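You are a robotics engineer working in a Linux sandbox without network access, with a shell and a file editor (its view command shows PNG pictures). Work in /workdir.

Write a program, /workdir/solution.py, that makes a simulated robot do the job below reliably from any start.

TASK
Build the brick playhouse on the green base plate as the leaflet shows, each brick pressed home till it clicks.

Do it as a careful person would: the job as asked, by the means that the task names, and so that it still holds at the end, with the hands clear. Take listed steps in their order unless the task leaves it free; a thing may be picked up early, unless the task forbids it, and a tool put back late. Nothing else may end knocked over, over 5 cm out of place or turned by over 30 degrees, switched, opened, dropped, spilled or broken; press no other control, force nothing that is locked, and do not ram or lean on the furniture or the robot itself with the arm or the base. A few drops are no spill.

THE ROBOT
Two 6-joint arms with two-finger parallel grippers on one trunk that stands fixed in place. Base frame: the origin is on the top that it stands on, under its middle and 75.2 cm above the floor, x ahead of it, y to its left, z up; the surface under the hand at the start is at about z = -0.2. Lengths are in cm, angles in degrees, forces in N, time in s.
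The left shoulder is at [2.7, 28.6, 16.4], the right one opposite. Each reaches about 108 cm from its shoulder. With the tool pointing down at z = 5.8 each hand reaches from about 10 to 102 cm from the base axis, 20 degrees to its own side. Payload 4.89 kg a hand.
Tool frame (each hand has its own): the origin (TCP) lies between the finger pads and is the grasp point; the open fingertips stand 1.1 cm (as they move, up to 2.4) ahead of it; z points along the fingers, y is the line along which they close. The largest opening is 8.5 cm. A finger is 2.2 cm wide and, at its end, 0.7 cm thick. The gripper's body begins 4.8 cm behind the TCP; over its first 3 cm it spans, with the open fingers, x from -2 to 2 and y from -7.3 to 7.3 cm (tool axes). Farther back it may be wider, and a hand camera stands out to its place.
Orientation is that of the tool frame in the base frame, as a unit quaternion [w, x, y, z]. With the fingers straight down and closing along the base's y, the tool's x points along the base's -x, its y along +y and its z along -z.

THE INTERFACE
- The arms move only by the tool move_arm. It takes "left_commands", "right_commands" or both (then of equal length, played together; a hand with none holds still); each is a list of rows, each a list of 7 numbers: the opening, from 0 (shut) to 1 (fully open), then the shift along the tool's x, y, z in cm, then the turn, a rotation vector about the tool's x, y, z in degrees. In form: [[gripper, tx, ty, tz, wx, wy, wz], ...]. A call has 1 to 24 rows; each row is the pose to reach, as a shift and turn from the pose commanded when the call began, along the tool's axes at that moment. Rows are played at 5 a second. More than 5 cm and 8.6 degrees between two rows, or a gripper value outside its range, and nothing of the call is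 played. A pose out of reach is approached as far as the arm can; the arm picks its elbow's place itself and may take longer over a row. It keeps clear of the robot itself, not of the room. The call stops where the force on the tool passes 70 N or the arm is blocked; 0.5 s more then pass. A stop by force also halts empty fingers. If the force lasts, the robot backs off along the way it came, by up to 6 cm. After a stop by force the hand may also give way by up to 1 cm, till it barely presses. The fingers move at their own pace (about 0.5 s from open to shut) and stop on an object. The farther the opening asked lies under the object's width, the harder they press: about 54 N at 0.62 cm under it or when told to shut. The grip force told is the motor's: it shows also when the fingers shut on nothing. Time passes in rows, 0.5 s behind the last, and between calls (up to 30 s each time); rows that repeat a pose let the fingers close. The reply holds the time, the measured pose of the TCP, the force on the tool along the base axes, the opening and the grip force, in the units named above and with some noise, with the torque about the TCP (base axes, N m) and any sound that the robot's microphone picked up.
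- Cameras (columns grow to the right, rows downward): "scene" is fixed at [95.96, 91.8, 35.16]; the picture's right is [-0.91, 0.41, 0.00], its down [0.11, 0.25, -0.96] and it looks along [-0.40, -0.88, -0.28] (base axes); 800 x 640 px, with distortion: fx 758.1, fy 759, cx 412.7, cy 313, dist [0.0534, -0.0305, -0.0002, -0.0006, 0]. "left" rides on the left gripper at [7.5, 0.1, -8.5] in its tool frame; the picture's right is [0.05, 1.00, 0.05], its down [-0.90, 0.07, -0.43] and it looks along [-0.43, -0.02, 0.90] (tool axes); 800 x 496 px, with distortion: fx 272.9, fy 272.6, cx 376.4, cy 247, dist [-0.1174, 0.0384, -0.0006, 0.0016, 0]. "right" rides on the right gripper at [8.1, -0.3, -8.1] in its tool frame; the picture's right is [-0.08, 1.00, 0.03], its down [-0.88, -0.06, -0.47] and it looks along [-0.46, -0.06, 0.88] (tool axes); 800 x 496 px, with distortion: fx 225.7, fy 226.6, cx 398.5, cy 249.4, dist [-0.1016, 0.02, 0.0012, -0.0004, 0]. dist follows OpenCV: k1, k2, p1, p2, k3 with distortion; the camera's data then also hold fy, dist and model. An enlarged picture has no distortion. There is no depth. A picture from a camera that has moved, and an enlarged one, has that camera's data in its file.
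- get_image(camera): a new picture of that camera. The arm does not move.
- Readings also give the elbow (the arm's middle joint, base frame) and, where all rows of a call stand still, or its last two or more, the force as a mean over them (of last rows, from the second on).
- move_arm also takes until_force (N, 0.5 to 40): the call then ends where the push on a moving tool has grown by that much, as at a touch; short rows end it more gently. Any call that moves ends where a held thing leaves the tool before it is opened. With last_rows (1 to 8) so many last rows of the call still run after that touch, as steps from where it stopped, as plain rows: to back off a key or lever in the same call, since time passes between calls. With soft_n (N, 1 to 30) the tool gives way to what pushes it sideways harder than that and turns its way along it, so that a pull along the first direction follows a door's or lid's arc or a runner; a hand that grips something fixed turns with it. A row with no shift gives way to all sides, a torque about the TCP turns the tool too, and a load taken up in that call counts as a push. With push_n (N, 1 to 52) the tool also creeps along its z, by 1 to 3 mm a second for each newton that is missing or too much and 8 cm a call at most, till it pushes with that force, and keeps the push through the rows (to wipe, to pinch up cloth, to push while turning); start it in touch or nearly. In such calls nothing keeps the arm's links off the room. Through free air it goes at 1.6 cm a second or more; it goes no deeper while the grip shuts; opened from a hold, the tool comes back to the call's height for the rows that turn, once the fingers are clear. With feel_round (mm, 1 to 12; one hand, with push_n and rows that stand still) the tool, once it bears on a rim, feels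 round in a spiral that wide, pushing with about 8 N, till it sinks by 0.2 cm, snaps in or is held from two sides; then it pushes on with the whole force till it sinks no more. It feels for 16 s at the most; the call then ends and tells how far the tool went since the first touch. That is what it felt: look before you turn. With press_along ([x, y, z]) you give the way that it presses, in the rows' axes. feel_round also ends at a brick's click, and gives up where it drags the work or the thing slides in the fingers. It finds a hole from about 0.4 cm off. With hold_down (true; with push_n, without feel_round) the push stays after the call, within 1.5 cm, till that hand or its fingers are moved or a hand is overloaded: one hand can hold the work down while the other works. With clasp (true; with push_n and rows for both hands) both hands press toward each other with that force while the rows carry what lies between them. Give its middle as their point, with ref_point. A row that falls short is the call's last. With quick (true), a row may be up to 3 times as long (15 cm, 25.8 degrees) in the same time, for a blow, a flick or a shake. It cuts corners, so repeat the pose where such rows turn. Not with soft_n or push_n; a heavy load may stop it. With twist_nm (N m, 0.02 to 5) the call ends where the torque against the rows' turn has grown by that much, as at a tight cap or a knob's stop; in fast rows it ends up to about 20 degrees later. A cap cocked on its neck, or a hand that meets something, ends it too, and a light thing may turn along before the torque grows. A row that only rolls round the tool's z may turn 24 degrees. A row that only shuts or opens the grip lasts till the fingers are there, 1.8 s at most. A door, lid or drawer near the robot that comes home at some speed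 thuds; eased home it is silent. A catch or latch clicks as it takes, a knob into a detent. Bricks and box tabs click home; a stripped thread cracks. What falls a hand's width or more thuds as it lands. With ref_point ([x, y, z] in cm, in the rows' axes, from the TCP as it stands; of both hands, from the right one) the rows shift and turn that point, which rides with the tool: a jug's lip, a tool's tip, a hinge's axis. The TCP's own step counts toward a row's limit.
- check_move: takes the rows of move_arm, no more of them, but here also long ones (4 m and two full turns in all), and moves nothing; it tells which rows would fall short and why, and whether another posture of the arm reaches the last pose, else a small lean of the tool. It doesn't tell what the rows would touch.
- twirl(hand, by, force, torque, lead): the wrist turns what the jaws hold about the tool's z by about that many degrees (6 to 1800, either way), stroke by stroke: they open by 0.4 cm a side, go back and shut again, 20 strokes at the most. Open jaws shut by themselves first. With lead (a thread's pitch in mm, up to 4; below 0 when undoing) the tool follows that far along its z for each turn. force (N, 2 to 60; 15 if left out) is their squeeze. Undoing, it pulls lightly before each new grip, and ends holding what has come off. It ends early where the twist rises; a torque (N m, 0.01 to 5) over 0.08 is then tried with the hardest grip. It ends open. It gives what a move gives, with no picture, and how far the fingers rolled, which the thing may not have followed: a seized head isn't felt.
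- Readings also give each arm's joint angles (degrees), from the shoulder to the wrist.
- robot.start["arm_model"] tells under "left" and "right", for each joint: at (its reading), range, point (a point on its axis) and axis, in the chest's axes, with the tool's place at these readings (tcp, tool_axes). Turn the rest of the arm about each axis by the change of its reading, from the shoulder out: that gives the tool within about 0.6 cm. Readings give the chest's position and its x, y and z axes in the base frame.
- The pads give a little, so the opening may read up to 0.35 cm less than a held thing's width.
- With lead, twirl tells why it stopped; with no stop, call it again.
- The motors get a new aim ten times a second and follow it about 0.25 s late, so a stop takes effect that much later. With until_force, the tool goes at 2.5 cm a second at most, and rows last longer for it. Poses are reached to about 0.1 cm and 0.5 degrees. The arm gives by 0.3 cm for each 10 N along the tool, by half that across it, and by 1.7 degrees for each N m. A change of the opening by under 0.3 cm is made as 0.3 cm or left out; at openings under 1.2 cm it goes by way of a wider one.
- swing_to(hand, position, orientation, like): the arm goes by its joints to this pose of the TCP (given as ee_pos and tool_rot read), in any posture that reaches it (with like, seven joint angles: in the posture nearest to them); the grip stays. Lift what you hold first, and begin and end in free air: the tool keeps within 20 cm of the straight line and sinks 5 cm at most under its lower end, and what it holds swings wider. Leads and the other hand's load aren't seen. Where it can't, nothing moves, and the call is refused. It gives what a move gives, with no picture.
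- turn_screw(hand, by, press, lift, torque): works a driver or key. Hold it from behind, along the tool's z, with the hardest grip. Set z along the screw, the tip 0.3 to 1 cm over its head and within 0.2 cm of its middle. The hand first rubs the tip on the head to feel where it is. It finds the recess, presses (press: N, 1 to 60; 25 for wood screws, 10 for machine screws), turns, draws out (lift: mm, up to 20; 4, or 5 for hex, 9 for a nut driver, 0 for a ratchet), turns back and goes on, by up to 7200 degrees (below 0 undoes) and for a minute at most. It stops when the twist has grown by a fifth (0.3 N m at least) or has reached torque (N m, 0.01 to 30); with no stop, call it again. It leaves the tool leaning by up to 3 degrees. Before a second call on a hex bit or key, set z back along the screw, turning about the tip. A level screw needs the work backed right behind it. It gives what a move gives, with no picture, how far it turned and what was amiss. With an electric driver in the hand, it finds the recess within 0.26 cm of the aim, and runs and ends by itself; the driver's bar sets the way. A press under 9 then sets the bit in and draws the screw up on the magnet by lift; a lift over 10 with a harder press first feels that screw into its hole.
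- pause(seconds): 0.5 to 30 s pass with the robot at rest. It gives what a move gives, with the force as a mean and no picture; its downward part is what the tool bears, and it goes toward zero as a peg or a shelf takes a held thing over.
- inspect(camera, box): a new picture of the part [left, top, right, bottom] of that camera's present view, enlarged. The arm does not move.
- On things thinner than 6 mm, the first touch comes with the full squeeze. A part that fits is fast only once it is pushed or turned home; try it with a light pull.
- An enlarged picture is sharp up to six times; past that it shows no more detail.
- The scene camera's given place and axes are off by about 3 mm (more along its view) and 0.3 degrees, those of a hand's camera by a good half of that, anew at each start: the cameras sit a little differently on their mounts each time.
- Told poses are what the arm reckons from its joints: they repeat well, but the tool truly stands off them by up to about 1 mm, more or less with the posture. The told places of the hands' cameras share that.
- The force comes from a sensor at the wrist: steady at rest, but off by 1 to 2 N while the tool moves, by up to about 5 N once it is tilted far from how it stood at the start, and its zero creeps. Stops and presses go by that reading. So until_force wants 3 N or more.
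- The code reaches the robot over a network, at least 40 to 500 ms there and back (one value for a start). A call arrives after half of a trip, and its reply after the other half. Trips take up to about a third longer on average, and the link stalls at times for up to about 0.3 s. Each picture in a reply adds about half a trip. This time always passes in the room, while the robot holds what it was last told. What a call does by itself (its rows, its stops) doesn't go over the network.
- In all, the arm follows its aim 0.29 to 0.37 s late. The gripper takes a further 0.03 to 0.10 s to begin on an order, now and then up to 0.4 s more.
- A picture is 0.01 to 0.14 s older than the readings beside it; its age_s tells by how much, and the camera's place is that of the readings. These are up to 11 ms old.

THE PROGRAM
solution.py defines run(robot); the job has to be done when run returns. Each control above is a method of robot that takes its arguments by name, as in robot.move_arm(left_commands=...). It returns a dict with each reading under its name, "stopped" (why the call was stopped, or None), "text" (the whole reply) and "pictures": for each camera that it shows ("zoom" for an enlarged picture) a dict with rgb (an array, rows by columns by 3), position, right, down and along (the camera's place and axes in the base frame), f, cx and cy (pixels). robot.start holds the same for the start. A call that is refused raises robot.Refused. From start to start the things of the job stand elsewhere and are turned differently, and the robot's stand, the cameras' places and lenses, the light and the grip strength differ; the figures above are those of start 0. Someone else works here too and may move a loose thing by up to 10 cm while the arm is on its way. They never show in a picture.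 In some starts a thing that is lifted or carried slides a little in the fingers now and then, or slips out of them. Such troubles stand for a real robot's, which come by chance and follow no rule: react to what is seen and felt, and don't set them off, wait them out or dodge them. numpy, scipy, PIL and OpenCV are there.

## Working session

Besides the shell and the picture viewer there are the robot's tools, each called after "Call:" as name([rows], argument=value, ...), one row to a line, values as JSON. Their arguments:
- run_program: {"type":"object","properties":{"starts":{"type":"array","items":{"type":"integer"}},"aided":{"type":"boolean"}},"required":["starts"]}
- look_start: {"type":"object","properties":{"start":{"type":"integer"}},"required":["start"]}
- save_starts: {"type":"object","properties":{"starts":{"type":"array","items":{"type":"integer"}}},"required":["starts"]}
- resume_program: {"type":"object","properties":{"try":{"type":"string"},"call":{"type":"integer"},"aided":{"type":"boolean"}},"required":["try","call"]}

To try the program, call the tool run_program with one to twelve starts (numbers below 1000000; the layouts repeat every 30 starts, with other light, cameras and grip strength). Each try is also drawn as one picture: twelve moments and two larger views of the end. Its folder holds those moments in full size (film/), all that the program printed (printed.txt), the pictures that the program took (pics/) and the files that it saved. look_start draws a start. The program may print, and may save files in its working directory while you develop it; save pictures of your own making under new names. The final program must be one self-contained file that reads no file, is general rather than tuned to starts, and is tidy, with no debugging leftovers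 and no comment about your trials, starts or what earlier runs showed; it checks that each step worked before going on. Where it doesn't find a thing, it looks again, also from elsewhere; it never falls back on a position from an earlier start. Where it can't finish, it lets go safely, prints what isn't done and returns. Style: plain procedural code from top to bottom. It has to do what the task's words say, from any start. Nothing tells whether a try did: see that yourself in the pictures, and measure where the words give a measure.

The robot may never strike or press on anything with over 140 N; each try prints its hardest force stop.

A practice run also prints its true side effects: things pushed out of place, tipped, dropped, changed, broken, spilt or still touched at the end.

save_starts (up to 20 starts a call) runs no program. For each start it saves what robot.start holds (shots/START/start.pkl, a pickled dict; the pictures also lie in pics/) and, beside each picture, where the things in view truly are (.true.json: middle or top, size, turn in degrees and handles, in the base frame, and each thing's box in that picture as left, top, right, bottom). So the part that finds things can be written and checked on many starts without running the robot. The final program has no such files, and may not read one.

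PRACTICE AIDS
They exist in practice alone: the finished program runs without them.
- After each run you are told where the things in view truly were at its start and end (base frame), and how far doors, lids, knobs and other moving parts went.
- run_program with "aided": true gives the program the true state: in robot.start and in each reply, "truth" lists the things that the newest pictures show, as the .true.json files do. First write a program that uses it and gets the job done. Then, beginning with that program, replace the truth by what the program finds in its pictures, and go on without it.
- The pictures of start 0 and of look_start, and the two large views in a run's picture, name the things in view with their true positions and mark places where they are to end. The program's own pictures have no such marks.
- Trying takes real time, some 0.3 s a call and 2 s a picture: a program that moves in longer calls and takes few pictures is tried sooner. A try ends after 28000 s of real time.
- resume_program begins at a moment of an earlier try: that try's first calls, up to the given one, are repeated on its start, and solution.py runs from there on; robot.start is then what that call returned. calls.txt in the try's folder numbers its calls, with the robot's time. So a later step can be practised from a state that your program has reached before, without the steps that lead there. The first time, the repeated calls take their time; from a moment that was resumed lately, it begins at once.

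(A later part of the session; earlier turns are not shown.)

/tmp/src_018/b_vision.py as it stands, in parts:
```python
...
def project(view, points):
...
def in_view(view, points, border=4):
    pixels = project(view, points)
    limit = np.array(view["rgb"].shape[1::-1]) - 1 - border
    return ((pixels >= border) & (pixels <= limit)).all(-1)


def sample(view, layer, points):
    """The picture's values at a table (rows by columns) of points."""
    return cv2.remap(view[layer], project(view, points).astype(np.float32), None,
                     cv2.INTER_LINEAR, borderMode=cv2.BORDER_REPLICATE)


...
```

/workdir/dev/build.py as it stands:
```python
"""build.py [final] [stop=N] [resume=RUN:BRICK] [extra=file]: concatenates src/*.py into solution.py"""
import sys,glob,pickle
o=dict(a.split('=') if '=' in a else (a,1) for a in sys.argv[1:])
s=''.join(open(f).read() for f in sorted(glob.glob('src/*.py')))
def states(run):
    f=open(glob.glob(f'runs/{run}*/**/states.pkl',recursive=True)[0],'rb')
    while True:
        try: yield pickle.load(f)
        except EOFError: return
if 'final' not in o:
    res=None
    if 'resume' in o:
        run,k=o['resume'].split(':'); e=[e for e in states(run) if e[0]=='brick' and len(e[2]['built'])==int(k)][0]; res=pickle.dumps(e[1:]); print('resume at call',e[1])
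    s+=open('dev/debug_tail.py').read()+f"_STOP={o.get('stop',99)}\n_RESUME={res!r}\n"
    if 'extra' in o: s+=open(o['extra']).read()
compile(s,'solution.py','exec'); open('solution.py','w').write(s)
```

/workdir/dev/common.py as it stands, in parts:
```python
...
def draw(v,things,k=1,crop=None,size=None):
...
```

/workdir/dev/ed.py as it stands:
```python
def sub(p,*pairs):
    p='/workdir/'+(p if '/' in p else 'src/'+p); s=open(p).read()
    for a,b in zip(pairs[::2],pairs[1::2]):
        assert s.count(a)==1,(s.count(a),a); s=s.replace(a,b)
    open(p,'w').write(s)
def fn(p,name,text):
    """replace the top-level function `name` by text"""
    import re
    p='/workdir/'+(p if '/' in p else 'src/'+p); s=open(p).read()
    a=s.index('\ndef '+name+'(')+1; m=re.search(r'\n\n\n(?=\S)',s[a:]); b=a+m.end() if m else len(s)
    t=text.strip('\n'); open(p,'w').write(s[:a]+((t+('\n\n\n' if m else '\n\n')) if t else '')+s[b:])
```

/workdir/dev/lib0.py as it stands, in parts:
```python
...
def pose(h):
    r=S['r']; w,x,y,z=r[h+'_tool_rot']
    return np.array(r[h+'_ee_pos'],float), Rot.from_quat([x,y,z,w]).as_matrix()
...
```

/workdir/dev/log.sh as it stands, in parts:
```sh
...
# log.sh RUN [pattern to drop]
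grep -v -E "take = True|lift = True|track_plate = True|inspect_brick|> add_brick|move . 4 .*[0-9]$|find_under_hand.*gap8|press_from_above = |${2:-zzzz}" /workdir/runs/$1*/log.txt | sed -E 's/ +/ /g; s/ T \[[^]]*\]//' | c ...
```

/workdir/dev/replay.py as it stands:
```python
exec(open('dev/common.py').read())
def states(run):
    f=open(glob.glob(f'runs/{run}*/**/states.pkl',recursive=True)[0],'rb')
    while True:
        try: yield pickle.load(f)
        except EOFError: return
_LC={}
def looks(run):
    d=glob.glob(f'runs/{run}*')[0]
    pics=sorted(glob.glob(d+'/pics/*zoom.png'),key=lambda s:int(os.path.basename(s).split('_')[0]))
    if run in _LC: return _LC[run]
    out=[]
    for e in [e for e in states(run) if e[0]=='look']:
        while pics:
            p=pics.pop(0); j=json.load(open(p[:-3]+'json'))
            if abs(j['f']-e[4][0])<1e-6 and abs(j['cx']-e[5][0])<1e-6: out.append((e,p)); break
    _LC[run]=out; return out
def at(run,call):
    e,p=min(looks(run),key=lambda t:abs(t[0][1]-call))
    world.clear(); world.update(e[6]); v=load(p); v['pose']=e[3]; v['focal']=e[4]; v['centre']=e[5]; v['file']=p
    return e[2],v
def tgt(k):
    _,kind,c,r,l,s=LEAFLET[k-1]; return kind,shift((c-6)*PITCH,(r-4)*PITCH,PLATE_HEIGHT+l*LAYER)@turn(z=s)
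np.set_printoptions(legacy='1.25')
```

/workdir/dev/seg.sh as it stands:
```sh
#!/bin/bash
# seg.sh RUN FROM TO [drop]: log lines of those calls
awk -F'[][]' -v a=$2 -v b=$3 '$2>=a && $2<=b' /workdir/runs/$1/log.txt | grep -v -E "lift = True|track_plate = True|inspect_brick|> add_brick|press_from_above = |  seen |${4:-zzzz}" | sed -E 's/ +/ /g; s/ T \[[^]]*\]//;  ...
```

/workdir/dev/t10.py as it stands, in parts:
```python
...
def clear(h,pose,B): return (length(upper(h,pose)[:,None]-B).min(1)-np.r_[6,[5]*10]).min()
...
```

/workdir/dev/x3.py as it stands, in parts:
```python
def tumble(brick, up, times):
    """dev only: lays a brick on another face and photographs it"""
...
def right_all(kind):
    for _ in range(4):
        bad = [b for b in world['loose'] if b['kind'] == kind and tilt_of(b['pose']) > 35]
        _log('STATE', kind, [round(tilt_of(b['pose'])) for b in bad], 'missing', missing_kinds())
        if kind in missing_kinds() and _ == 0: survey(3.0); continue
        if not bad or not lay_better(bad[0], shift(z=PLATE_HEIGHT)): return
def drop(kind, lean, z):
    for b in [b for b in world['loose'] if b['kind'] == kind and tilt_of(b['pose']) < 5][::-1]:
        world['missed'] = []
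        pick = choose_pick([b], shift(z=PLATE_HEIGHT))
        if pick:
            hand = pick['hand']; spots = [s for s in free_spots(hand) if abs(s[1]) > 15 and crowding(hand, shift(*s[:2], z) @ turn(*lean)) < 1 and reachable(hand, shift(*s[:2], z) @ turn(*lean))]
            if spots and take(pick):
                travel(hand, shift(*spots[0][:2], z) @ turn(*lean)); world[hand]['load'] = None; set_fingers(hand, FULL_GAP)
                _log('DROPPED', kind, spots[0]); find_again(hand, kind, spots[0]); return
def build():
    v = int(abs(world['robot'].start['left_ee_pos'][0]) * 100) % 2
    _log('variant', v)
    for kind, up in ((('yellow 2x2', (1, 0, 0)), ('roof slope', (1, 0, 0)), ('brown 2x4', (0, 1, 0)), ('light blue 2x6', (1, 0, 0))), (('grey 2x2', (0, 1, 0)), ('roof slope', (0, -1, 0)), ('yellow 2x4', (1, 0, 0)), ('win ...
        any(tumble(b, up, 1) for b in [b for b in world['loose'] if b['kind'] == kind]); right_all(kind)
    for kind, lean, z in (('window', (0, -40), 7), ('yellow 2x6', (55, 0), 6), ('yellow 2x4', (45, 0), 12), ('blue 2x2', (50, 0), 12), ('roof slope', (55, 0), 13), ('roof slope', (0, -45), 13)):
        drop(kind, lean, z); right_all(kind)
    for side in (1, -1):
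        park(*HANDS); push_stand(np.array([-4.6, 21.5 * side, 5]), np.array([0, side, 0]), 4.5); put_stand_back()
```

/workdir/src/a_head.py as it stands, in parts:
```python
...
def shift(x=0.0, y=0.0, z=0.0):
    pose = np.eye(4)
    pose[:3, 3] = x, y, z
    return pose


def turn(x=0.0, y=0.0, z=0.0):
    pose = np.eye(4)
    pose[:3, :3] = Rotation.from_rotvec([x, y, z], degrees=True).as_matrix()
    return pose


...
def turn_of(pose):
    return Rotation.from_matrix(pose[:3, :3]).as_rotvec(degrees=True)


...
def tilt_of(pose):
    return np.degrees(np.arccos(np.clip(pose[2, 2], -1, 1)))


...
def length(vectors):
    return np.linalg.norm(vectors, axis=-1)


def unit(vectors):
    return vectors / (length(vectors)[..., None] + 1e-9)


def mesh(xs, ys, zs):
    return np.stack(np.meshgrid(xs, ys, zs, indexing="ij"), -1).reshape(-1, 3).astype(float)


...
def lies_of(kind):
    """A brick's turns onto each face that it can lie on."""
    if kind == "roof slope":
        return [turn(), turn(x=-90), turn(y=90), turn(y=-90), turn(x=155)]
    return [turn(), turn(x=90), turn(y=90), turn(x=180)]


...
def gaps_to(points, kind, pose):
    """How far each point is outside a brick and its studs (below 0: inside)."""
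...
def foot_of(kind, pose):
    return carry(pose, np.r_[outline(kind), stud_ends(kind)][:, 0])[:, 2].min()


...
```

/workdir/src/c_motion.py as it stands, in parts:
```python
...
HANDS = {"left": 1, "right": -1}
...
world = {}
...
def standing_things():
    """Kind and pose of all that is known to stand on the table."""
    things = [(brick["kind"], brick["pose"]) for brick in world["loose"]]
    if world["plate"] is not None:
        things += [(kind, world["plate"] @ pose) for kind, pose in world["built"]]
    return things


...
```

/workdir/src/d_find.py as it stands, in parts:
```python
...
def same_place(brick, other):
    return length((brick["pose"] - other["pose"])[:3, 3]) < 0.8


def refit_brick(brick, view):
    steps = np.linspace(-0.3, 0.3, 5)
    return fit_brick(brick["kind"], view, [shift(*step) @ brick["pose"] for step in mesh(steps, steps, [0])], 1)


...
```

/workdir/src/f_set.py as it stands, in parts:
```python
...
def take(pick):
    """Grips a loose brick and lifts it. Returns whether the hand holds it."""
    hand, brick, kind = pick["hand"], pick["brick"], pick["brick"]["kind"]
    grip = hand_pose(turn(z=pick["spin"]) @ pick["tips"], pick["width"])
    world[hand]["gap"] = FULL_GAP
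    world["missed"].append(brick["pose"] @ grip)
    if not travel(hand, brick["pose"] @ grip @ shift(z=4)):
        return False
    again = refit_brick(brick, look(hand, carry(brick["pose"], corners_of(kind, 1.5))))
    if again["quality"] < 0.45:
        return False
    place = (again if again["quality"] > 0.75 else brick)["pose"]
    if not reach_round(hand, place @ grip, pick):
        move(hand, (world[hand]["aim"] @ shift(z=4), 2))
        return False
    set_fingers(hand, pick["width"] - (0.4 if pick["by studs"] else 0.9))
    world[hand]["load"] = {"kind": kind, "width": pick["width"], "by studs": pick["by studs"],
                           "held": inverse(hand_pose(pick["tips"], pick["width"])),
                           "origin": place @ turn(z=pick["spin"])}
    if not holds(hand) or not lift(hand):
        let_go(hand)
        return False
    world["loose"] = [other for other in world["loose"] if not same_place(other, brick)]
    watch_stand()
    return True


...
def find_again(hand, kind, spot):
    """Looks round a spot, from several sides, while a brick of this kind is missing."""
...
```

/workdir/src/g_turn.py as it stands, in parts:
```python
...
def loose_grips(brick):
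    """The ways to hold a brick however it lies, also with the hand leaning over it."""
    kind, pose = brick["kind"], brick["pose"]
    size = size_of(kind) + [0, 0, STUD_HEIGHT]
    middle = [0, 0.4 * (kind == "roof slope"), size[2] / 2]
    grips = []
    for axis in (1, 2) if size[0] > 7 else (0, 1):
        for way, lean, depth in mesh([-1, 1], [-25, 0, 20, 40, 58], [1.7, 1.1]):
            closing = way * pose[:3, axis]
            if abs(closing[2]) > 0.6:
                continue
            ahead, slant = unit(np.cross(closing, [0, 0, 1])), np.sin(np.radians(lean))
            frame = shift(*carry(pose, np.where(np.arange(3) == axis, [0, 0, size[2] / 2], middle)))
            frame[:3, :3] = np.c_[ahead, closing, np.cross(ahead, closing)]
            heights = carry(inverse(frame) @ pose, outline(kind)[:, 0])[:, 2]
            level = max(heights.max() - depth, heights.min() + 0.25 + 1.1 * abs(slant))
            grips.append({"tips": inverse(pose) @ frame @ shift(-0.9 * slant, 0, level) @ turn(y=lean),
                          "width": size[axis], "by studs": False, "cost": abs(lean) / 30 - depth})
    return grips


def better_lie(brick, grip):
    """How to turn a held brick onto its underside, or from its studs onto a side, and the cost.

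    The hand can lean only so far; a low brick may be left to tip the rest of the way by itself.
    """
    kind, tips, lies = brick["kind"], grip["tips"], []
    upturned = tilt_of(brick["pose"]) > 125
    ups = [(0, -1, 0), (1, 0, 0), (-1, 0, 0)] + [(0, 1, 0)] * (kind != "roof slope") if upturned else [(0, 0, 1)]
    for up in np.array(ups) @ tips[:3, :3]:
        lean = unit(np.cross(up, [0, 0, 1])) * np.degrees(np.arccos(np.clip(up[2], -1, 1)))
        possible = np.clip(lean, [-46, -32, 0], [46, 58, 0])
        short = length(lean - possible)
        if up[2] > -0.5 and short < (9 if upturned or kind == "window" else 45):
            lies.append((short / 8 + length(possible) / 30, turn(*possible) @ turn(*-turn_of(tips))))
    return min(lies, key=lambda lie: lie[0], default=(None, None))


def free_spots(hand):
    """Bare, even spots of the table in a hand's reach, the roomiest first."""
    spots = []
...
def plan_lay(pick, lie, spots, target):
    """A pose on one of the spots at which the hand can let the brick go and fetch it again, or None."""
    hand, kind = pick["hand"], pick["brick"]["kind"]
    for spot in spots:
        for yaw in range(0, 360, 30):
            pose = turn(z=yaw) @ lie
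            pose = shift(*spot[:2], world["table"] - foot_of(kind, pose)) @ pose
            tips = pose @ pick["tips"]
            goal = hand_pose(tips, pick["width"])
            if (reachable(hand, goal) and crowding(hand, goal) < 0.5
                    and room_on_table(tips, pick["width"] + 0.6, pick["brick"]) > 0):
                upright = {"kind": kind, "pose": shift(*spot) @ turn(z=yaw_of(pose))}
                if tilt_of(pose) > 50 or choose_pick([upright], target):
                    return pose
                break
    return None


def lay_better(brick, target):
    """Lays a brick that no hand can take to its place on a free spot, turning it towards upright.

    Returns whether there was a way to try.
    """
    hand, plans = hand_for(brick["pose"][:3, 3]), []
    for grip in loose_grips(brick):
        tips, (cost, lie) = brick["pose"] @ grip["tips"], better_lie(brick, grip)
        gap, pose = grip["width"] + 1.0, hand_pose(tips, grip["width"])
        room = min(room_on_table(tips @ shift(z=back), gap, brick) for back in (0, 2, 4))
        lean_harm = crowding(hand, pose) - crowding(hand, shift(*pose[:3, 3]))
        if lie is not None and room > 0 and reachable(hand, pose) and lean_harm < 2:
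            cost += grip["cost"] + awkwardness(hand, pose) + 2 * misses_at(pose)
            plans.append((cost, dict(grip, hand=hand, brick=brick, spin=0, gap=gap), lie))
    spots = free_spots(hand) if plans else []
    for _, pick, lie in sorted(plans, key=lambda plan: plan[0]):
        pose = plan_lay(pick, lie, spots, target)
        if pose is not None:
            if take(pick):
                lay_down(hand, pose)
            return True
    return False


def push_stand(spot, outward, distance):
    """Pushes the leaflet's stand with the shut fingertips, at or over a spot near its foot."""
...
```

View /workdir/dev/m1.png

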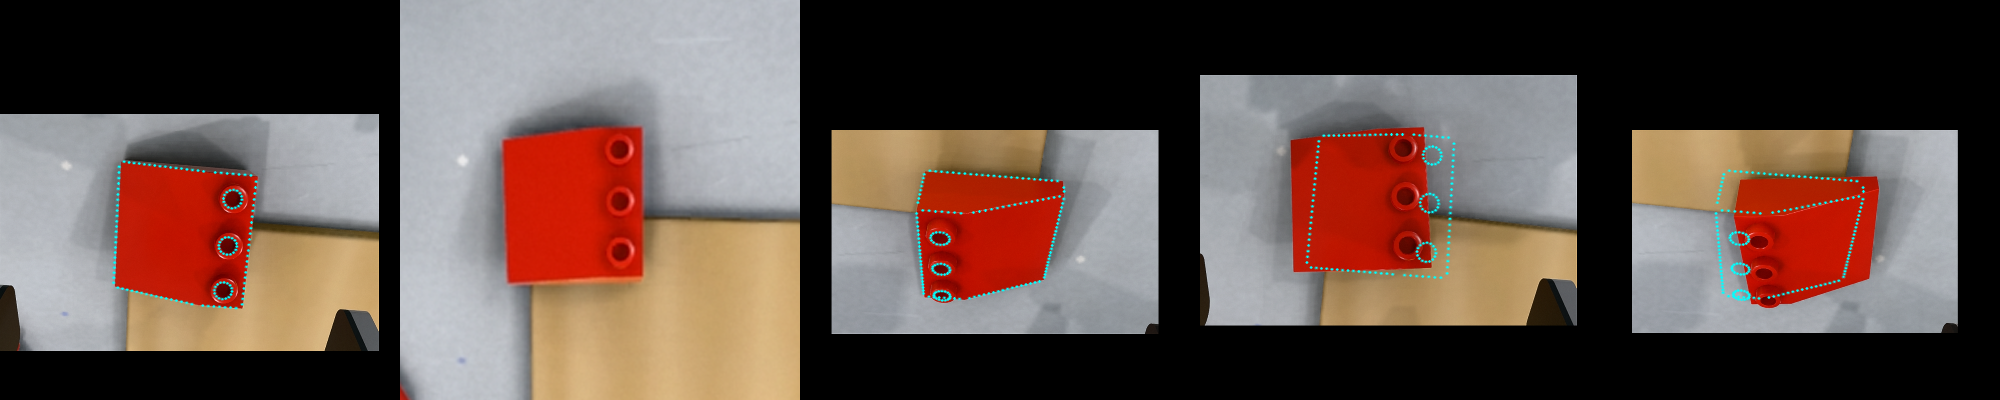

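```bash
cd /workdir && D="watch_stand|None $|pick $|seat_error|^.[0-9]*. loose [^r]"; W=180 dev/seg.sh 020_start17 395 412 "$D"; echo; W=180 dev/seg.sh 020_start17 443 462 "$D"; echo; W=180 dev/seg.sh 020_start21 398 412 "$D"; echo; W=180 dev/seg.sh 020_start21 446 462 "$D"
```

```text
[395] move r [ 64.89 -45.67 8.23]y-39.2t[-0.3 0.6] F [0.6, -0.2, 0.3] gap 8.47 the right upper arm leant on something, up to 10 N
[397] move r [ 64.91 -45.67 5.08]y-39.2t[-0.2 -0.1] F [-0.1, 0.0, 0.4] gap 1.44 the right upper arm leant on something, up to 8 N
[398] move r 4 [ 64.95 -45.64 4.09]y-39.2t[-0.2 -0.1] F [1.4, -0.3, 1.0] gap 1.44 the right upper arm leant on something, up to 4 N row 14 
[399] reach_round = True 
[402] take = True 
[403] move r [ 60.03 -14.54 13.93]y69.9t[0.2 0.4] F [0.9, -0.3, 0.6] gap 0.6 heard: thud row 18 (right hand): the held thing left the tool
[403] > lay_down (right, [ 63.26 -46.42 -0.28]y-39.2t[-0.3 -0.1])
[405] > find_again (right, roof slope, [ 60.03 -14.54 13.93])
[407] find_again = None 
[407] lay_down = None 
[407] pick(right roof slope [ 43.55 -47.23 -0.49]y141.8t[-10.4 -5.9] q0.86 v2 tips[-0.8 1.6 2.04]y180.0t[0. 0.] w0.9 gap1.5 c5.5) 
[410] pick(right roof slope [ 43.54 -47.22 -0.37]y141.6t[-10.8 -6. ] q0.93 v2 tips[-0.8 1.6 2.04]y180.0t[0. 0.] w0.9 gap1.5 c5.4) 

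[443] move r 25 [ 29.91 -24.73 7. ]y99.2t[24.7 -0. ] F [8.4, -0.7, 9.0] gap 0.0
[444] push_stand = None 
[446] put_stand_back = True 
[446] None 
[446] > put_stand_back ()
[447] put_stand_back = False 
[447] > lay_better (roof slope [ 62.24 -18.65 -0.7 ]y26.1t[-9.2 0.7] q0.98 v1, [-2.4 -2.4 6.4]y90.0t[0. 0.])
[451] plan_lay = None 
[451] pick 
[451] plan_lay = [48. 5. -1.06]y90.0t[0. 0.] 
[455] move r 4 [ 62. -18.03 2.11]y-63.8t[-0.2 -0.7] F [1.5, 0.3, 0.7] gap 5.71
[455] reach_round = True 
[458] take = True 
[458] > lay_down (right, [48. 5. -1.06]y90.0t[0. 0.])
[460] move r 4 [47.9 4.98 4.71]y0.2t[0.1 8.8] F [0.3, -0.1, 0.4] gap 3.89 row 1 (right hand): the held thing left the tool
[462] > find_again (right, roof slope, [47.9 4.98 4.71])

[401] move r 4 [ 51.86 -37.16 4.45]y79.7t[ 0.1 -0.2] F [0.8, 0.6, 0.1] gap 1.51 row 14 
[402] reach_round = True 
[405] take = True 
[406] move r [ 52.79 -33.57 14.42]y83.0t[-0. 0.3] F [0.8, -0.3, -0.2] gap 0.52 row 5 (right hand): the held thing left the tool
[406] > lay_down (right, [ 53.28 -38.24 0.1 ]y79.5t[-0.1 -0.1])
[408] > find_again (right, roof slope, [ 52.79 -33.57 14.42])
[410] find_again = None 
[410] lay_down = None 
[410] pick(right roof slope [ 53.47 -38.17 0.29]y91.0t[-0. -0.5] q0.97 v31 tips[0.8 1.6 2.04]y0.0t[0. 0.] w0.9 gap1.5 c4.7) 

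[446] pick(right roof slope [ 61.13 -14.42 0.17]y113.9t[0.2 0. ] q0.94 v38 tips[-0.8 1.6 2.04]y180.0t[0. 0.] w0.9 gap1.5 c4.4) 
[450] move r 4 [ 60.05 -15.83 4.43]y-66.1t[ 0.2 -0.3] F [0.4, 0.2, 0.9] gap 1.48 row 15 
[451] reach_round = True 
[454] take = True 
[455] move r [ 60.34 -12.96 14.34]y-42.7t[-0.3 -0.5] F [0.9, 0.3, -0.2] gap 0.57 heard: thud row 7 (right hand): the held thing left the tool
[455] > lay_down (right, [ 61.17 -14.45 0.09]y113.8t[-0.1 0.1])
[457] > find_again (right, roof slope, [ 60.34 -12.96 14.34])
[459] find_again = None 
[459] lay_down = None 
[459] pick(right roof slope [ 60.27 -15.07 0.16]y140.1t[ 0.1 -0.2] q0.98 v34 tips[-0.8 1.6 2.04]y180.0t[0. 0.] w0.9 gap1.5 c4.3) 
[462] pick(right roof slope [ 60.27 -15.08 0.18]y140.1t[ 0.2 -0.3] q0.97 v35 tips[-0.8 1.6 2.04]y180.0t[0. 0.] w0.9 gap1.5 c4.4) 
```

```bash
cd /workdir && D="watch_stand|None $|pick $|seat_error|^.[0-9]*. loose [^b]|move . \[|reach_round"; W=170 dev/seg.sh 020_start19 497 570 "$D"; echo; W=170 dev/seg.sh 020_start23 632 664 "$D"; echo;  W=170 dev/seg.sh 020_start22 345 364 "watch_stand|loose"
```

```text
[497] pick(left blue 2x2 [61.88 34.34 0.08]y-170.7t[-0.2 0.2] q0.98 v220 tips[0.4 0. 0.92]y0.0t[0. 0.] w3.2 gap4.2 c-0.3) 
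[501] move l 4 [61.98 33.9 3.35]y-81.0t[-0.2 -0.3] F [0.4, 0.1, 0.9] gap 4.11
[504] take = True 
[505] > lay_down (left, [61.9 34.28 0.02]y-80.7t[-0.1 -0.3])
[507] > find_again (left, blue 2x2, [59.83 28.48 14.98])
[509] > track_down (view, blue 2x2)
[511] track_down = None 
[511] loose blue 2x2 [63.05 28.52 2.42]y72.9t[155.5 -89. ] q0.96 v196
[511] find_again = None 
[511] lay_down = None 
[511] None 
[511] > put_stand_back ()
[513] > push_stand ([-2.6 16. 4.5], [1 0 0], 3.858)
[515] move l 25 [34.49 26.28 6.65]y77.2t[25. 0.2] F [0.7, 0.2, 0.8] gap 0.0
[516] push_stand = None 
[518] put_stand_back = True 
[518] None 
[518] > put_stand_back ()
[519] put_stand_back = False 
[519] > lay_better (blue 2x2 [63.05 28.52 2.42]y72.9t[155.5 -89. ] q0.96 v196, [8. 3.2 0.64]y0.0t[0. 0.])
[523] plan_lay = [63. 42. 0.73]y120.0t[90. -0.] 
[527] move l 4 [63.32 27.24 2.82]y-76.9t[-0.1 59.1] F [-0.2, -0.4, -1.2] gap 4.11
[530] take = True 
[530] > lay_down (left, [63. 42. 0.73]y120.0t[90. -0.])
[532] move l 4 [62.6 41.76 2.95]y29.9t[ -0.2 -31.2] F [0.4, -1.1, -0.6] gap 3.15 row 17 
[534] > find_again (left, blue 2x2, [62.6 41.76 2.95])
[536] > track_down (view, blue 2x2)
[538] track_down = None 
[538] loose blue 2x2 [62.96 42.03 1.75]y30.2t[ 0.5 89.6] q0.90 v228
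[538] find_again = None 
[538] lay_down = None 
[538] lay_better = True 
[538] None 
[538] > put_stand_back ()
[540] put_stand_back = False 
[540] > lay_better (blue 2x2 [62.96 42.03 1.75]y30.2t[ 0.5 89.6] q0.90 v228, [8. 3.2 0.64]y0.0t[0. 0.])
[544] pick 
[544] plan_lay = [63. 24. -0.02]y90.0t[ 0. 31.6] 
[548] move l 4 [63.98 42.54 3.88]y-150.2t[-0.1 -0.7] F [0.1, 0.3, 0.2] gap 4.11
[551] take = True 
[551] > lay_down (left, [63. 24. -0.02]y90.0t[ 0. 31.6])
[553] move l 4 [63.03 22.68 3.07]y-89.9t[-0. 58.2] F [-0.5, -0.4, -0.7] gap 3.15 row 17 
[555] > find_again (left, blue 2x2, [63.03 22.68 3.07])
[557] find_again = None 
[557] lay_down = None 
[557] lay_better = True 
[557] pick(left blue 2x2 [62.95 24.17 0.14]y0.2t[-0.2 0.7] q0.98 v206 tips[0.4 0. 0.92]y0.0t[0. 0.] w3.2 gap4.2 c-0.3) 
[560] pick(left blue 2x2 [62.99 24.13 0.08]y0.0t[-0.4 -0. ] q0.95 v206 tips[0.4 0. 0.92]y0.0t[0. 0.] w3.2 gap4.2 c-0.3) 
[564] move l 4 [63.4 24.15 3.27]y0.1t[ 0.1 -0.3] F [0.6, 0.4, 0.1] gap 4.2
[567] take = True 
[569] find_under_hand = q0.96 gap3.15[-0.37 0.01 -3.27]y-0.0t[-0.1 -0.4]
[570] move l 5 [48.23 -2.04 5.1 ]y-121.8t[-0. 0.4] F [0.7, 0.6, -0.1] gap 3.15

[635] plan_lay = None 
[635] plan_lay = None 
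[635] pick 
[635] plan_lay = [63. 36. -0.88]y-120.0t[ 0. -1.4] 
[639] move l 4 [32.87 50.38 2.27]y141.2t[ -9. -25.4] F [-0.5, 0.5, 0.5] gap 4.16
[640] move l 4 [32.73 50.46 2.11]y141.2t[ -9. -25.4] F [-0.2, 0.1, -0.1] gap 4.16
[643] take = True 
[643] > lay_down (left, [63. 36. -0.88]y-120.0t[ 0. -1.4])
[645] move l 4 [62.61 35.3 2.56]y60.2t[ 0. -31.9] F [-0.7, -0.4, 1.4] gap 3.16 row 17 
[647] > find_again (left, blue 2x2, [62.61 35.3 2.56])
[649] find_again = None 
[649] lay_down = None 
[649] lay_better = True 
[649] pick(left blue 2x2 [62.93 35.88 -0.03]y-30.1t[0.1 0. ] q0.93 v182 tips[0.4 0. 0.92]y0.0t[0. 0.] w3.2 gap4.2 c0.0) 
[652] pick(left blue 2x2 [62.93 35.89 -0.11]y-30.1t[0.4 0.2] q1.00 v182 tips[0.4 0. 0.92]y0.0t[0. 0.] w3.2 gap4.2 c0.0) 
[656] move l 4 [63.32 35.65 3.06]y-30.3t[-0.2 -0.3] F [0.1, 0.8, -0.3] gap 4.2
[659] take = True 
[661] find_under_hand = q0.98 gap3.16[-0.38 0.02 -3.26]y0.1t[ 0.1 -0.3]
[662] move l 5 [44.21 -2.38 4.88]y-138.3t[-0.2 0.3] F [-0.3, -0.2, 0.0] gap 3.16
[663] find_under_hand = q0.99 gap3.16[-0.39 0.03 -3.23]y0.1t[-0.1 -0.5]
[664] move l 5 [44.18 -2.31 3.33]y-138.3t[-0.2 0.3] F [-0.1, 0.2, 0.4] gap 3.16 row 12 

[345] find_under_hand = q1.00 gap4.76[-0.68 0. -3.07]y89.8t[-0.1 0.1]
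[345] seat_error = (0.073, [0.39 0.38 0.36 0.35]) 
[345] seat_error = (0.080, [0.4 0.39 0.37 0.36]) 
[346] move r 5 [57.07 2.8 8.95]y-13.7t[0.1 0.2] F [-1.3, 0.3, 5.3] gap 4.76
[347] find_under_hand = q1.00 gap4.76[-0.67 0. -3.08]y89.6t[-0.4 -0. ]
[347] seat_error = (0.053, [0.38 0.38 0.38 0.39]) 
[347] seat_error = (0.051, [0.38 0.38 0.38 0.38]) 
[348] move r [57.06 2.81 8.93]y-13.7t[ 0.2 -0.3] F [-0.9, 1.1, 10.9] gap 4.76
[349] move r [57.06 2.8 8.93]y-13.7t[ 0.2 -0.3] F [-2.2, 0.3, 17.3] gap 4.76 heard: pop
[350] move r [57.08 2.8 8.95]y-13.7t[ 0.3 -0.3] F [-3.4, -1.1, 23.9] gap 4.76
[351] press = False 
[351] seat_error = (0.078, [0.48 0.42 0.52 0.46]) 
[352] move r 5 [57.17 2.73 8.89]y-13.8t[0.2 0.3] F [-0.8, 0.0, 5.6] gap 4.76 heard: click
[353] find_under_hand = q1.00 gap4.76[-0.71 -0.01 -3.11]y89.8t[-0.1 0. ]
[353] seat_error = (0.070, [0.28 0.31 0.29 0.32]) 
[353] seat_error = (0.014, [0.36 0.39 0.37 0.4 ]) 
[354] move r [57.17 2.74 8.87]y-13.8t[0.2 0.4] F [-2.3, -0.9, 12.3] gap 4.76
[355] move r [57.16 2.73 8.85]y-13.8t[0.3 0.2] F [-1.9, 0.0, 17.8] gap 4.76
[356] move r [57.12 2.72 8.83]y-13.8t[0.3 0.2] F [-3.4, -1.1, 24.4] gap 4.76
[357] move r [57.12 2.72 8.81]y-13.8t[0.5 0.1] F [-1.8, -0.2, 27.5] gap 4.76
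[358] move r [57.12 2.73 8.53]y-13.8t[0.5 0.1] F [-2.5, 0.0, 30.4] gap 4.76
[359] move r [57.13 2.74 8.52]y-13.8t[0.2 0.1] F [-6.0, 1.6, 37.2] gap 4.76 heard: click
[360] press = True 
[364] find_under_hand = q0.95 gap8.47[-0.68 -0. -7.58]y89.9t[-0. -0.]
[364] seat_error = (0.053, [-0.05 -0.04 -0.03 -0.03]) 
[364] add_brick = True 
[364] === brick 13 t 688.8 real 803
[364] pick(right roof slope [ 51.52 -24.85 -0.26]y-112.5t[0.5 0.2] q0.98 v19 tips[ 0. -0.6 0.92]y90.0t[0. 0.] w4.8 gap5.8 c0.0) 
```

```bash
cd /workdir && python3 - <<'E'
exec(open('dev/ed.py').read())
sub('g_turn.py','''    grips = []
    for axis in (1, 2) if size[0] > 7 else (0, 1):
''','''    axes, grips = (1, 2) if size[0] > 7 else (0, 1), []
    if kind == "roof slope" and abs(pose[2, 0]) < 0.6:
        axes = (0,)
    for axis in axes:
''')
fn('g_turn.py','better_lie','''
def better_lie(brick, grip):
    """The cost and the turn that bring a held brick onto its underside, or from its studs onto a side.

    The hand can lean only so far, so a low brick may be left to tip the rest of the way by itself.
    If the grip allows no such turn, the brick keeps its lie, to be taken from another side later.
    """
    kind, tips, lies = brick["kind"], grip["tips"], [(18, turn(*turn_of(brick["pose"])))]
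    ups, tipping = [(0, 0, 1)], 9 if kind == "window" else 45
    if tilt_of(brick["pose"]) > 125:
        ups, tipping = (ups, 68) if kind == "roof slope" else ([(0, 1, 0), (0, -1, 0), (1, 0, 0), (-1, 0, 0)], 9)
    for up in np.array(ups) @ tips[:3, :3]:
        lean = unit(np.cross(up, [0, 0, 1])) * np.degrees(np.arccos(np.clip(up[2], -1, 1)))
        possible = np.clip(lean, [-46, -32, 0], [46, 58, 0])
        short = length(lean - possible)
        if up[2] > -0.5 and short < tipping:
            lies.append((short / 8 + length(possible) / 30, turn(*possible) @ turn(*-turn_of(tips))))
    return min(lies, key=lambda lie: lie[0])
''')
sub('g_turn.py','''            pose = turn(z=yaw) @ lie
''','''            pose = turn(z=yaw + 90) @ lie
''','if lie is not None and room > 0 and','if room > 0 and','''                lay_down(hand, pose)
            return True
''','''                lay_down(hand, pose)
            else:
                forget(brick)
                find_again(hand, brick["kind"], brick["pose"][:3, 3])
            return True
''')
sub('f_set.py','''    world["loose"] = [other for other in world["loose"] if not same_place(other, brick)]
''','''    forget(brick)
''')
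sub('d_find.py','''def refit_brick(''','''def forget(brick):
    world["loose"] = [other for other in world["loose"] if not same_place(other, brick)]


def refit_brick(''')
E
cat > dev/t22.py <<'E'
exec(open('dev/replay.py').read())
hand,v=at('019_start9',361); world['missed']=[]
base=list(world['loose']); rng=np.random.default_rng(0)
free_spots=lambda hand:[np.array([63,36*HANDS[hand],world['table']+.4]),np.array([51,42*HANDS[hand],world['table']+.4])]
out=[]
def take(pick): out.append(pick); return True
def lay_down(hand,pose): out.append(pose)
for kind,k in (('roof slope',14),('window',4),('yellow 2x4',5),('yellow 2x6',11),('blue 2x2',17)):
  for lie in lies_of(kind)[1:]:
    row=[]
    for yaw in range(0,360,45):
        spot=(rng.uniform(38,70),rng.uniform(5,50)); pose=turn(z=yaw)@lie; pose=shift(*spot,world['table']-foot_of(kind,pose))@pose
        b={'kind':kind,'pose':pose}; world['loose']=[b]; out.clear()
        if lay_better(b,tgt(k)[1]):
            s=str(round(tilt_of(out[1])))
            for _ in range(3):
              if abs(tilt_of(out[1])-tilt_of(pose))<3:
                b={'kind':kind,'pose':out[1]}; world['loose']=[b]; out.clear()
                if not lay_better(b,tgt(k)[1]): s+='>X'; break
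                s+='>'+str(round(tilt_of(out[1])))
            row.append(s+('e' if out and abs(out[1][2,0])>.9 else ''))
        else: row.append('X')
    print(kind,turn_of(lie),row)
E
python3 dev/t22.py
```

```text
roof slope [-90.   0.   0.] ['7', '7', '7', '7', '7', '18', '18', '7']
roof slope [ 0. 90.  0.] ['18', '7', '7', '7', '7', '7', '7', '7']
roof slope [  0. -90.   0.] ['32', '7', '7', '7', '18', '7', '7', '7']
roof slope [155.   0.   0.] ['65', '65', '155>65', '65', '65', '155>155>65', '155>65', '155>65']
window [90.  0.  0.] ['0', '0', '0', '0', '0', '7', '7', '7']
window [ 0. 90.  0.] ['0', '0', '0', '0', '90>0', '7', '0', '0']
window [180.   0.   0.] ['90e', '90e', '90e', '90e', '90e', '90e', '90e', '90e']
yellow 2x4 [90.  0.  0.] ['7', '7', '18', '7', '7', '7', '7', '7']
yellow 2x4 [ 0. 90.  0.] ['18', '7', '7', '7', '7', '7', '7', '7']
yellow 2x4 [180.   0.   0.] ['90', '90', '90', '90', '90', '90', '90e', '90']
yellow 2x6 [90.  0.  0.] ['44', '44', '44', '44', '44', '44', '44', '44']
yellow 2x6 [ 0. 90.  0.] ['18', '7', '7', '7', '7', '7', '7', '7']
yellow 2x6 [180.   0.   0.] ['90e', '90e', '90e', '90e', '90e', '90e', '90e', '97e']
blue 2x2 [90.  0.  0.] ['7', '7', '18', '7', '7', '7', '7', '38']
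blue 2x2 [ 0. 90.  0.] ['18', '7', '7', '7', '7', '7', '7', '7']
blue 2x2 [180.   0.   0.] ['90', '90', '90', '90', '90', '90e', '90e', '90e']
```

```bash
cd /workdir && python3 - <<'E'
s=open('dev/x3.py').read()
s=s[:s.index('def drop(')]+'''def build():
    for k in range(3):
        any(tumble(b, (0, 1, 0), 1) for b in [b for b in world['loose'] if b['kind'] == 'roof slope' and tilt_of(b['pose']) < 35]); right_all('roof slope')
    world['built'] += world['built'] * 19
'''
open('dev/x4.py','w').write(s)
E
python3 dev/build.py extra=dev/x4.py
```

```text
(no output)
```

Call:
run_program(starts=[9,11,20])

```text
start 9: the program ran to its end; ended at 385 s after 149 calls; force stops 0; side effects: none; picture: runs/021_start9/film.png
truly, at the start (base frame, cm): green base plate middle [51.6, -11.3, 0.2], turned 174.0 degrees; brown two-by-four brick middle [52.0, -45.4, 1.6], turned 158.0 degrees; brown two-by-four brick middle [57.4, -29.0, 1.6], turned 61.0 degrees; brown two-by-four brick middle [33.3, -51.2, 1.6], turned -103.0 degrees; white one-by-two window frame middle [65.1, 16.0, 2.6], turned -21.0 degrees; yellow two-by-four brick middle [50.3, 30.5, 1.6], turned 83.0 degrees; yellow two-by-four brick middle [60.7, 21.2, 1.6], turned -104.0 degrees; yellow two-by-two brick middle [38.0, -37.5, 1.6], turned 91.0 degrees; yellow two-by-two brick middle [69.0, 9.5, 1.6], turned 172.0 degrees; yellow two-by-four brick middle [39.4, 23.4, 1.6], turned -46.0 degrees; yellow two-by-four brick middle [48.7, -32.5, 1.6], turned 30.0 degrees; yellow two-by-six brick middle [35.6, -31.2, 1.6], turned -122.0 degrees; red three-by-three sloped brick middle [65.4, 28.4, 1.6], turned -105.0 degrees; red three-by-three sloped brick middle [68.8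, -28.3, 0.8], turned -62.0 degrees; red three-by-three sloped brick middle [42.1, 14.3, 1.6], turned 87.0 degrees; red three-by-three sloped brick middle [57.2, 29.0, 1.6], turned 19.0 degrees
truly, at the end (base frame, cm): green base plate middle [55.2, -4.8, 0.2], turned 174.0 degrees; brown two-by-four brick middle [52.4, -45.5, 1.6], turned 157.0 degrees; brown two-by-four brick middle [58.1, -29.2, 1.6], turned 60.0 degrees; brown two-by-four brick middle [33.6, -51.0, 1.6], turned -104.0 degrees; white one-by-two window frame middle [65.1, 16.0, 2.6], turned -21.0 degrees; yellow two-by-four brick middle [50.3, 30.5, 1.6], turned 83.0 degrees; yellow two-by-four brick middle [60.7, 21.2, 1.6], turned -104.0 degrees; yellow two-by-two brick middle [38.5, -37.4, 1.6], turned 90.0 degrees; yellow two-by-two brick middle [69.0, 9.5, 1.6], turned 172.0 degrees; yellow two-by-four brick middle [39.4, 23.4, 1.6], turned -46.0 degrees; yellow two-by-four brick middle [49.3, -32.5, 1.6], turned 29.0 degrees; yellow two-by-six brick middle [36.2, -31.0, 1.6], turned -123.0 degrees; red three-by-three sloped brick middle [54.0, 38.8, 0.8], turned 90.0 degrees; red three-by-three sloped brick middle [48.0, -19.7, 0.2], turned -90.0 degrees; red three-by-three sloped brick middle [63.1, 42.6, 0.2], turned -90.0 degrees; red three-by-three sloped brick middle [57.2, 29.0, 1.6], turned 19.0 degrees
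built 19 real 458

start 11: the program ran to its end; ended at 423 s after 169 calls; force stops 0; side effects: none; picture: runs/021_start11/film.png
truly, at the start (base frame, cm): green base plate middle [47.2, 11.1, -0.1], turned -178.0 degrees; brown two-by-four brick middle [53.0, -38.2, 1.4], turned 81.0 degrees; brown two-by-four brick middle [48.6, -14.4, 1.4], turned 121.0 degrees; brown two-by-four brick middle [67.2, 48.6, 1.4], turned 103.0 degrees; white one-by-two window frame middle [65.9, -19.3, 2.3], turned 68.0 degrees; yellow two-by-four brick middle [60.6, 49.1, 1.4], turned -56.0 degrees; yellow two-by-four brick middle [63.5, 31.1, 1.4], turned 117.0 degrees; yellow two-by-two brick middle [39.5, -10.1, 1.4], turned 63.0 degrees; yellow two-by-two brick middle [68.4, 40.3, 1.4], turned 100.0 degrees; yellow two-by-four brick middle [42.8, -22.3, 1.4], turned -74.0 degrees; yellow two-by-four brick middle [52.1, 50.0, 1.4], turned 14.0 degrees; yellow two-by-six brick middle [57.9, 40.1, 1.4], turned -5.0 degrees; red three-by-three sloped brick middle [60.1, -15.2, 1.4], turned -165.0 degrees; red three-by-three sloped brick middle [55.0, -28.7, 1.4], turned 24.0 degrees; red three-by-three sloped brick middle [43.2, -39.3, 1.1], turned 33.0 degrees; red three-by-three sloped brick middle [56.5, -21.9, 1.4], turned -12.0 degrees
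truly, at the end (base frame, cm): green base plate middle [47.2, 11.1, -0.1], turned -178.0 degrees; brown two-by-four brick middle [53.0, -38.2, 1.4], turned 81.0 degrees; brown two-by-four brick middle [48.6, -14.4, 1.4], turned 121.0 degrees; brown two-by-four brick middle [67.2, 48.6, 1.4], turned 103.0 degrees; white one-by-two window frame middle [65.9, -19.3, 2.3], turned 68.0 degrees; yellow two-by-four brick middle [60.6, 49.1, 1.4], turned -56.0 degrees; yellow two-by-four brick middle [63.5, 31.1, 1.4], turned 117.0 degrees; yellow two-by-two brick middle [39.5, -10.1, 1.4], turned 63.0 degrees; yellow two-by-two brick middle [68.4, 40.3, 1.4], turned 100.0 degrees; yellow two-by-four brick middle [42.8, -22.3, 1.4], turned -74.0 degrees; yellow two-by-four brick middle [52.1, 50.0, 1.4], turned 14.0 degrees; yellow two-by-six brick middle [57.9, 40.1, 1.4], turned -5.0 degrees; red three-by-three sloped brick middle [60.1, -15.2, 1.4], turned -165.0 degrees; red three-by-three sloped brick middle [55.0, -28.7, 1.4], turned 24.0 degrees; red three-by-three sloped brick middle [43.2, -39.3, 1.1], turned 33.0 degrees; red three-by-three sloped brick middle [63.0, -48.5, 0.6], turned 90.0 degrees
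built 19 real 493

start 20: the program ran to its end; ended at 445 s after 165 calls; force stops 0; side effects: none; picture: runs/021_start20/film.png
truly, at the start (base frame, cm): green base plate middle [50.7, 3.9, 0.2], turned 168.0 degrees; brown two-by-four brick middle [44.7, -43.2, 1.6], turned 78.0 degrees; brown two-by-four brick middle [64.2, 35.4, 1.6], turned 132.0 degrees; brown two-by-four brick middle [57.5, 42.8, 1.6], turned -92.0 degrees; white one-by-two window frame middle [59.9, -29.3, 2.6], turned 12.0 degrees; yellow two-by-four brick middle [42.2, 25.8, 1.6], turned 67.0 degrees; yellow two-by-four brick middle [43.7, -21.3, 1.6], turned -22.0 degrees; yellow two-by-two brick middle [41.9, -30.5, 1.6], turned 126.0 degrees; yellow two-by-two brick middle [67.2, 23.9, 1.6], turned -123.0 degrees; yellow two-by-four brick middle [34.8, -28.5, 1.6], turned -82.0 degrees; yellow two-by-four brick middle [69.7, 39.1, 1.6], turned -59.0 degrees; yellow two-by-six brick middle [51.7, 26.4, 1.6], turned 119.0 degrees; red three-by-three sloped brick middle [53.7, -19.1, 1.6], turned 85.0 degrees; red three-by-three sloped brick middle [57.2, -46.1, 0.8], turned -88.0 degrees; red three-by-three sloped brick middle [36.9, -44.0, 1.6], turned -5.0 degrees; red three-by-three sloped brick middle [51.2, -26.9, 1.6], turned -103.0 degrees
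truly, at the end (base frame, cm): green base plate middle [50.7, 3.9, 0.2], turned 168.0 degrees; brown two-by-four brick middle [44.7, -43.2, 1.6], turned 78.0 degrees; brown two-by-four brick middle [64.2, 35.4, 1.6], turned 132.0 degrees; brown two-by-four brick middle [57.5, 42.8, 1.6], turned -92.0 degrees; white one-by-two window frame middle [59.9, -29.3, 2.6], turned 12.0 degrees; yellow two-by-four brick middle [42.2, 25.8, 1.6], turned 67.0 degrees; yellow two-by-four brick middle [43.7, -21.3, 1.6], turned -22.0 degrees; yellow two-by-two brick middle [41.9, -30.5, 1.6], turned 126.0 degrees; yellow two-by-two brick middle [67.2, 23.9, 1.6], turned -123.0 degrees; yellow two-by-four brick middle [34.8, -28.5, 1.6], turned -82.0 degrees; yellow two-by-four brick middle [69.7, 39.1, 1.6], turned -59.0 degrees; yellow two-by-six brick middle [51.7, 26.4, 1.6], turned 119.0 degrees; red three-by-three sloped brick middle [53.9, -22.8, 1.6], turned 90.0 degrees; red three-by-three sloped brick middle [57.2, -46.1, 0.8], turned -88.0 degrees; red three-by-three sloped brick middle [36.9, -44.0, 1.6], turned -5.0 degrees; red three-by-three sloped brick middle [54.0, -10.5, 0.8], turned 90.0 degrees
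built 19 real 502
```

```bash
cd /workdir && for s in 9 11 20; do echo == $s; grep -E "LAID|STATE|lay_better|plan_lay = \[|take = F|thud" runs/021_start$s/log.txt | sed -E 's/ +/ /g' | cut -c1-110; done
```

```text
== 9
[56] plan_lay = [60. 45. 1.97]y180.0t[82.6 0. ] 
[72] LAID roof slope [60. 45. 1.97]y180.0t[82.6 0. ]
[72] STATE roof slope [155] missing set()
[72] > lay_better (roof slope [60. 46.78 1.21]y-179.0t[155.2 -1.9] q0.99 v7, [0. 0. 0.64]y0.0t[0. 0.])
[76] plan_lay = [54. 39. 1.77]y-180.0t[65.3 -0. ] 
[89] lay_better = True 
[89] STATE roof slope [] missing set()
[94] plan_lay = [ 48. -22. 1.97]y-180.0t[83. -0.] 
[110] LAID roof slope [ 48. -22. 1.97]y-180.0t[83. -0.]
[110] STATE roof slope [155] missing set()
[110] > lay_better (roof slope [ 47.96 -20.24 1.15]y-178.6t[155.4 -2.2] q1.00 v5, [0. 0. 0.64]y0.0t[0. 0.])
[114] lay_better = False 
[119] plan_lay = [63. 42. 1.97]y-180.0t[82.7 -0. ] 
[135] LAID roof slope [63. 42. 1.97]y-180.0t[82.7 -0. ]
[135] STATE roof slope [155, 155] missing set()
[135] > lay_better (roof slope [ 47.97 -20.19 1.17]y179.9t[155. 0.] q1.00 v5, [0. 0. 0.64]y0.0t[0. 0.])
[140] lay_better = False 
== 11
[55] plan_lay = [57. -4. 1.6]y-150.0t[83.1 0. ] 
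[71] LAID roof slope [57. -4. 1.6]y-150.0t[83.1 0. ]
[71] STATE roof slope [155] missing set()
[71] > lay_better (roof slope [56.1 -2.53 0.73]y-148.7t[155.5 -1.1] q1.00 v16, [0. 0. 0.64]y0.0t[0. 0.])
[75] plan_lay = [ 63. -48. 1.41]y-180.0t[65.5 -0. ] 
[89] lay_better = True 
[89] STATE roof slope [] missing set()
[93] plan_lay = [57. -4. 1.6]y-150.0t[83.6 0. ] 
[108] LAID roof slope [57. -4. 1.6]y-150.0t[83.6 0. ]
[108] STATE roof slope [156] missing set()
[108] > lay_better (roof slope [56.11 -2.56 0.76]y-149.3t[155.5 -0.5] q1.00 v16, [0. 0. 0.64]y0.0t[0. 0.])
[112] plan_lay = [ 63. -48. 1.41]y180.0t[65.5 0. ] 
[126] lay_better = True 
[126] STATE roof slope [] missing set()
[130] plan_lay = [57. -4. 1.61]y-150.0t[83.7 0. ] 
[147] LAID roof slope [57. -4. 1.61]y-150.0t[83.7 0. ]
[147] STATE roof slope [156] missing set()
[147] > lay_better (roof slope [56.22 -2.58 0.78]y-148.6t[155.6 -1.4] q1.00 v17, [0. 0. 0.64]y0.0t[0. 0.])
[151] plan_lay = [ 63. -48. 1.41]y180.0t[65.7 0. ] 
[165] lay_better = True 
[165] STATE roof slope [] missing set()
== 20
[55] plan_lay = [ 45. -10. 1.95]y180.0t[83.4 0. ] 
[71] LAID roof slope [ 45. -10. 1.95]y180.0t[83.4 0. ]
[71] STATE roof slope [155] missing set()
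[71] > lay_better (roof slope [45.02 -8.31 1.16]y-179.9t[155.3 -0. ] q0.99 v-3, [0. 0. 0.64]y0.0t[0. 0.])
[75] plan_lay = [ 54. -10. 1.75]y-180.0t[65.3 -0. ] 
[88] lay_better = True 
[88] STATE roof slope [] missing set()
[92] plan_lay = [ 45. -10. 1.96]y180.0t[84. 0.] 
[108] LAID roof slope [ 45. -10. 1.96]y180.0t[84. 0.]
[108] STATE roof slope [155] missing set()
[108] > lay_better (roof slope [45.01 -8.25 1.12]y-179.8t[155.4 -0.2] q1.00 v-2, [0. 0. 0.64]y0.0t[0. 0.])
[112] plan_lay = [ 54. -22. 1.75]y-180.0t[65.4 -0. ] 
[125] lay_better = True 
[125] STATE roof slope [] missing set()
[129] plan_lay = [ 45. -10. 1.95]y180.0t[83.3 -0. ] 
[144] LAID roof slope [ 45. -10. 1.95]y180.0t[83.3 -0. ]
[144] STATE roof slope [155] missing set()
[144] > lay_better (roof slope [44.99 -9.03 1.13]y-179.3t[155.4 -0.6] q1.00 v-4, [0. 0. 0.64]y0.0t[0. 0.])
[148] plan_lay = [ 54. -10. 1.75]y180.0t[65.4 0. ] 
[161] lay_better = True 
[161] STATE roof slope [] missing set()
```

```bash
cd /workdir && cat > dev/t22.py <<'E'
exec(open('dev/replay.py').read())
ims=[]
for call,y in ((112,36),(114,10)):
    hand,view=at('021_start9',call)
    near = mesh(np.arange(45, 67, 3), HANDS[hand] * np.arange(y - 15, y + 16, 3), [world["table"] + 0.4])
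    patches = near[:, None] + mesh(np.linspace(-4, 4, 17), np.linspace(-4, 4, 17), [0])
    tints = unit(sample(view, "light", patches))
    spread = np.percentile(length(tints - np.median(tints, 1, keepdims=True)), 98, axis=1)
    im=draw(view,[])
    for n,s,p in zip(near,spread,patches):
        room=min(gaps_to(n, *thing) for thing in standing_things())
        cv2.circle(im,tuple(project(view,n).astype(int)),5,(0,255,0) if s<.15 and room>4.5 else (255,0,0) if s<.15 else (0,0,255),-1 if in_view(view,p).all() else 1)
    ims.append(im)
cv2.imwrite('dev/m1.png',np.hstack(ims))
E
python3 dev/t22.py
```

```text
(no output)
```

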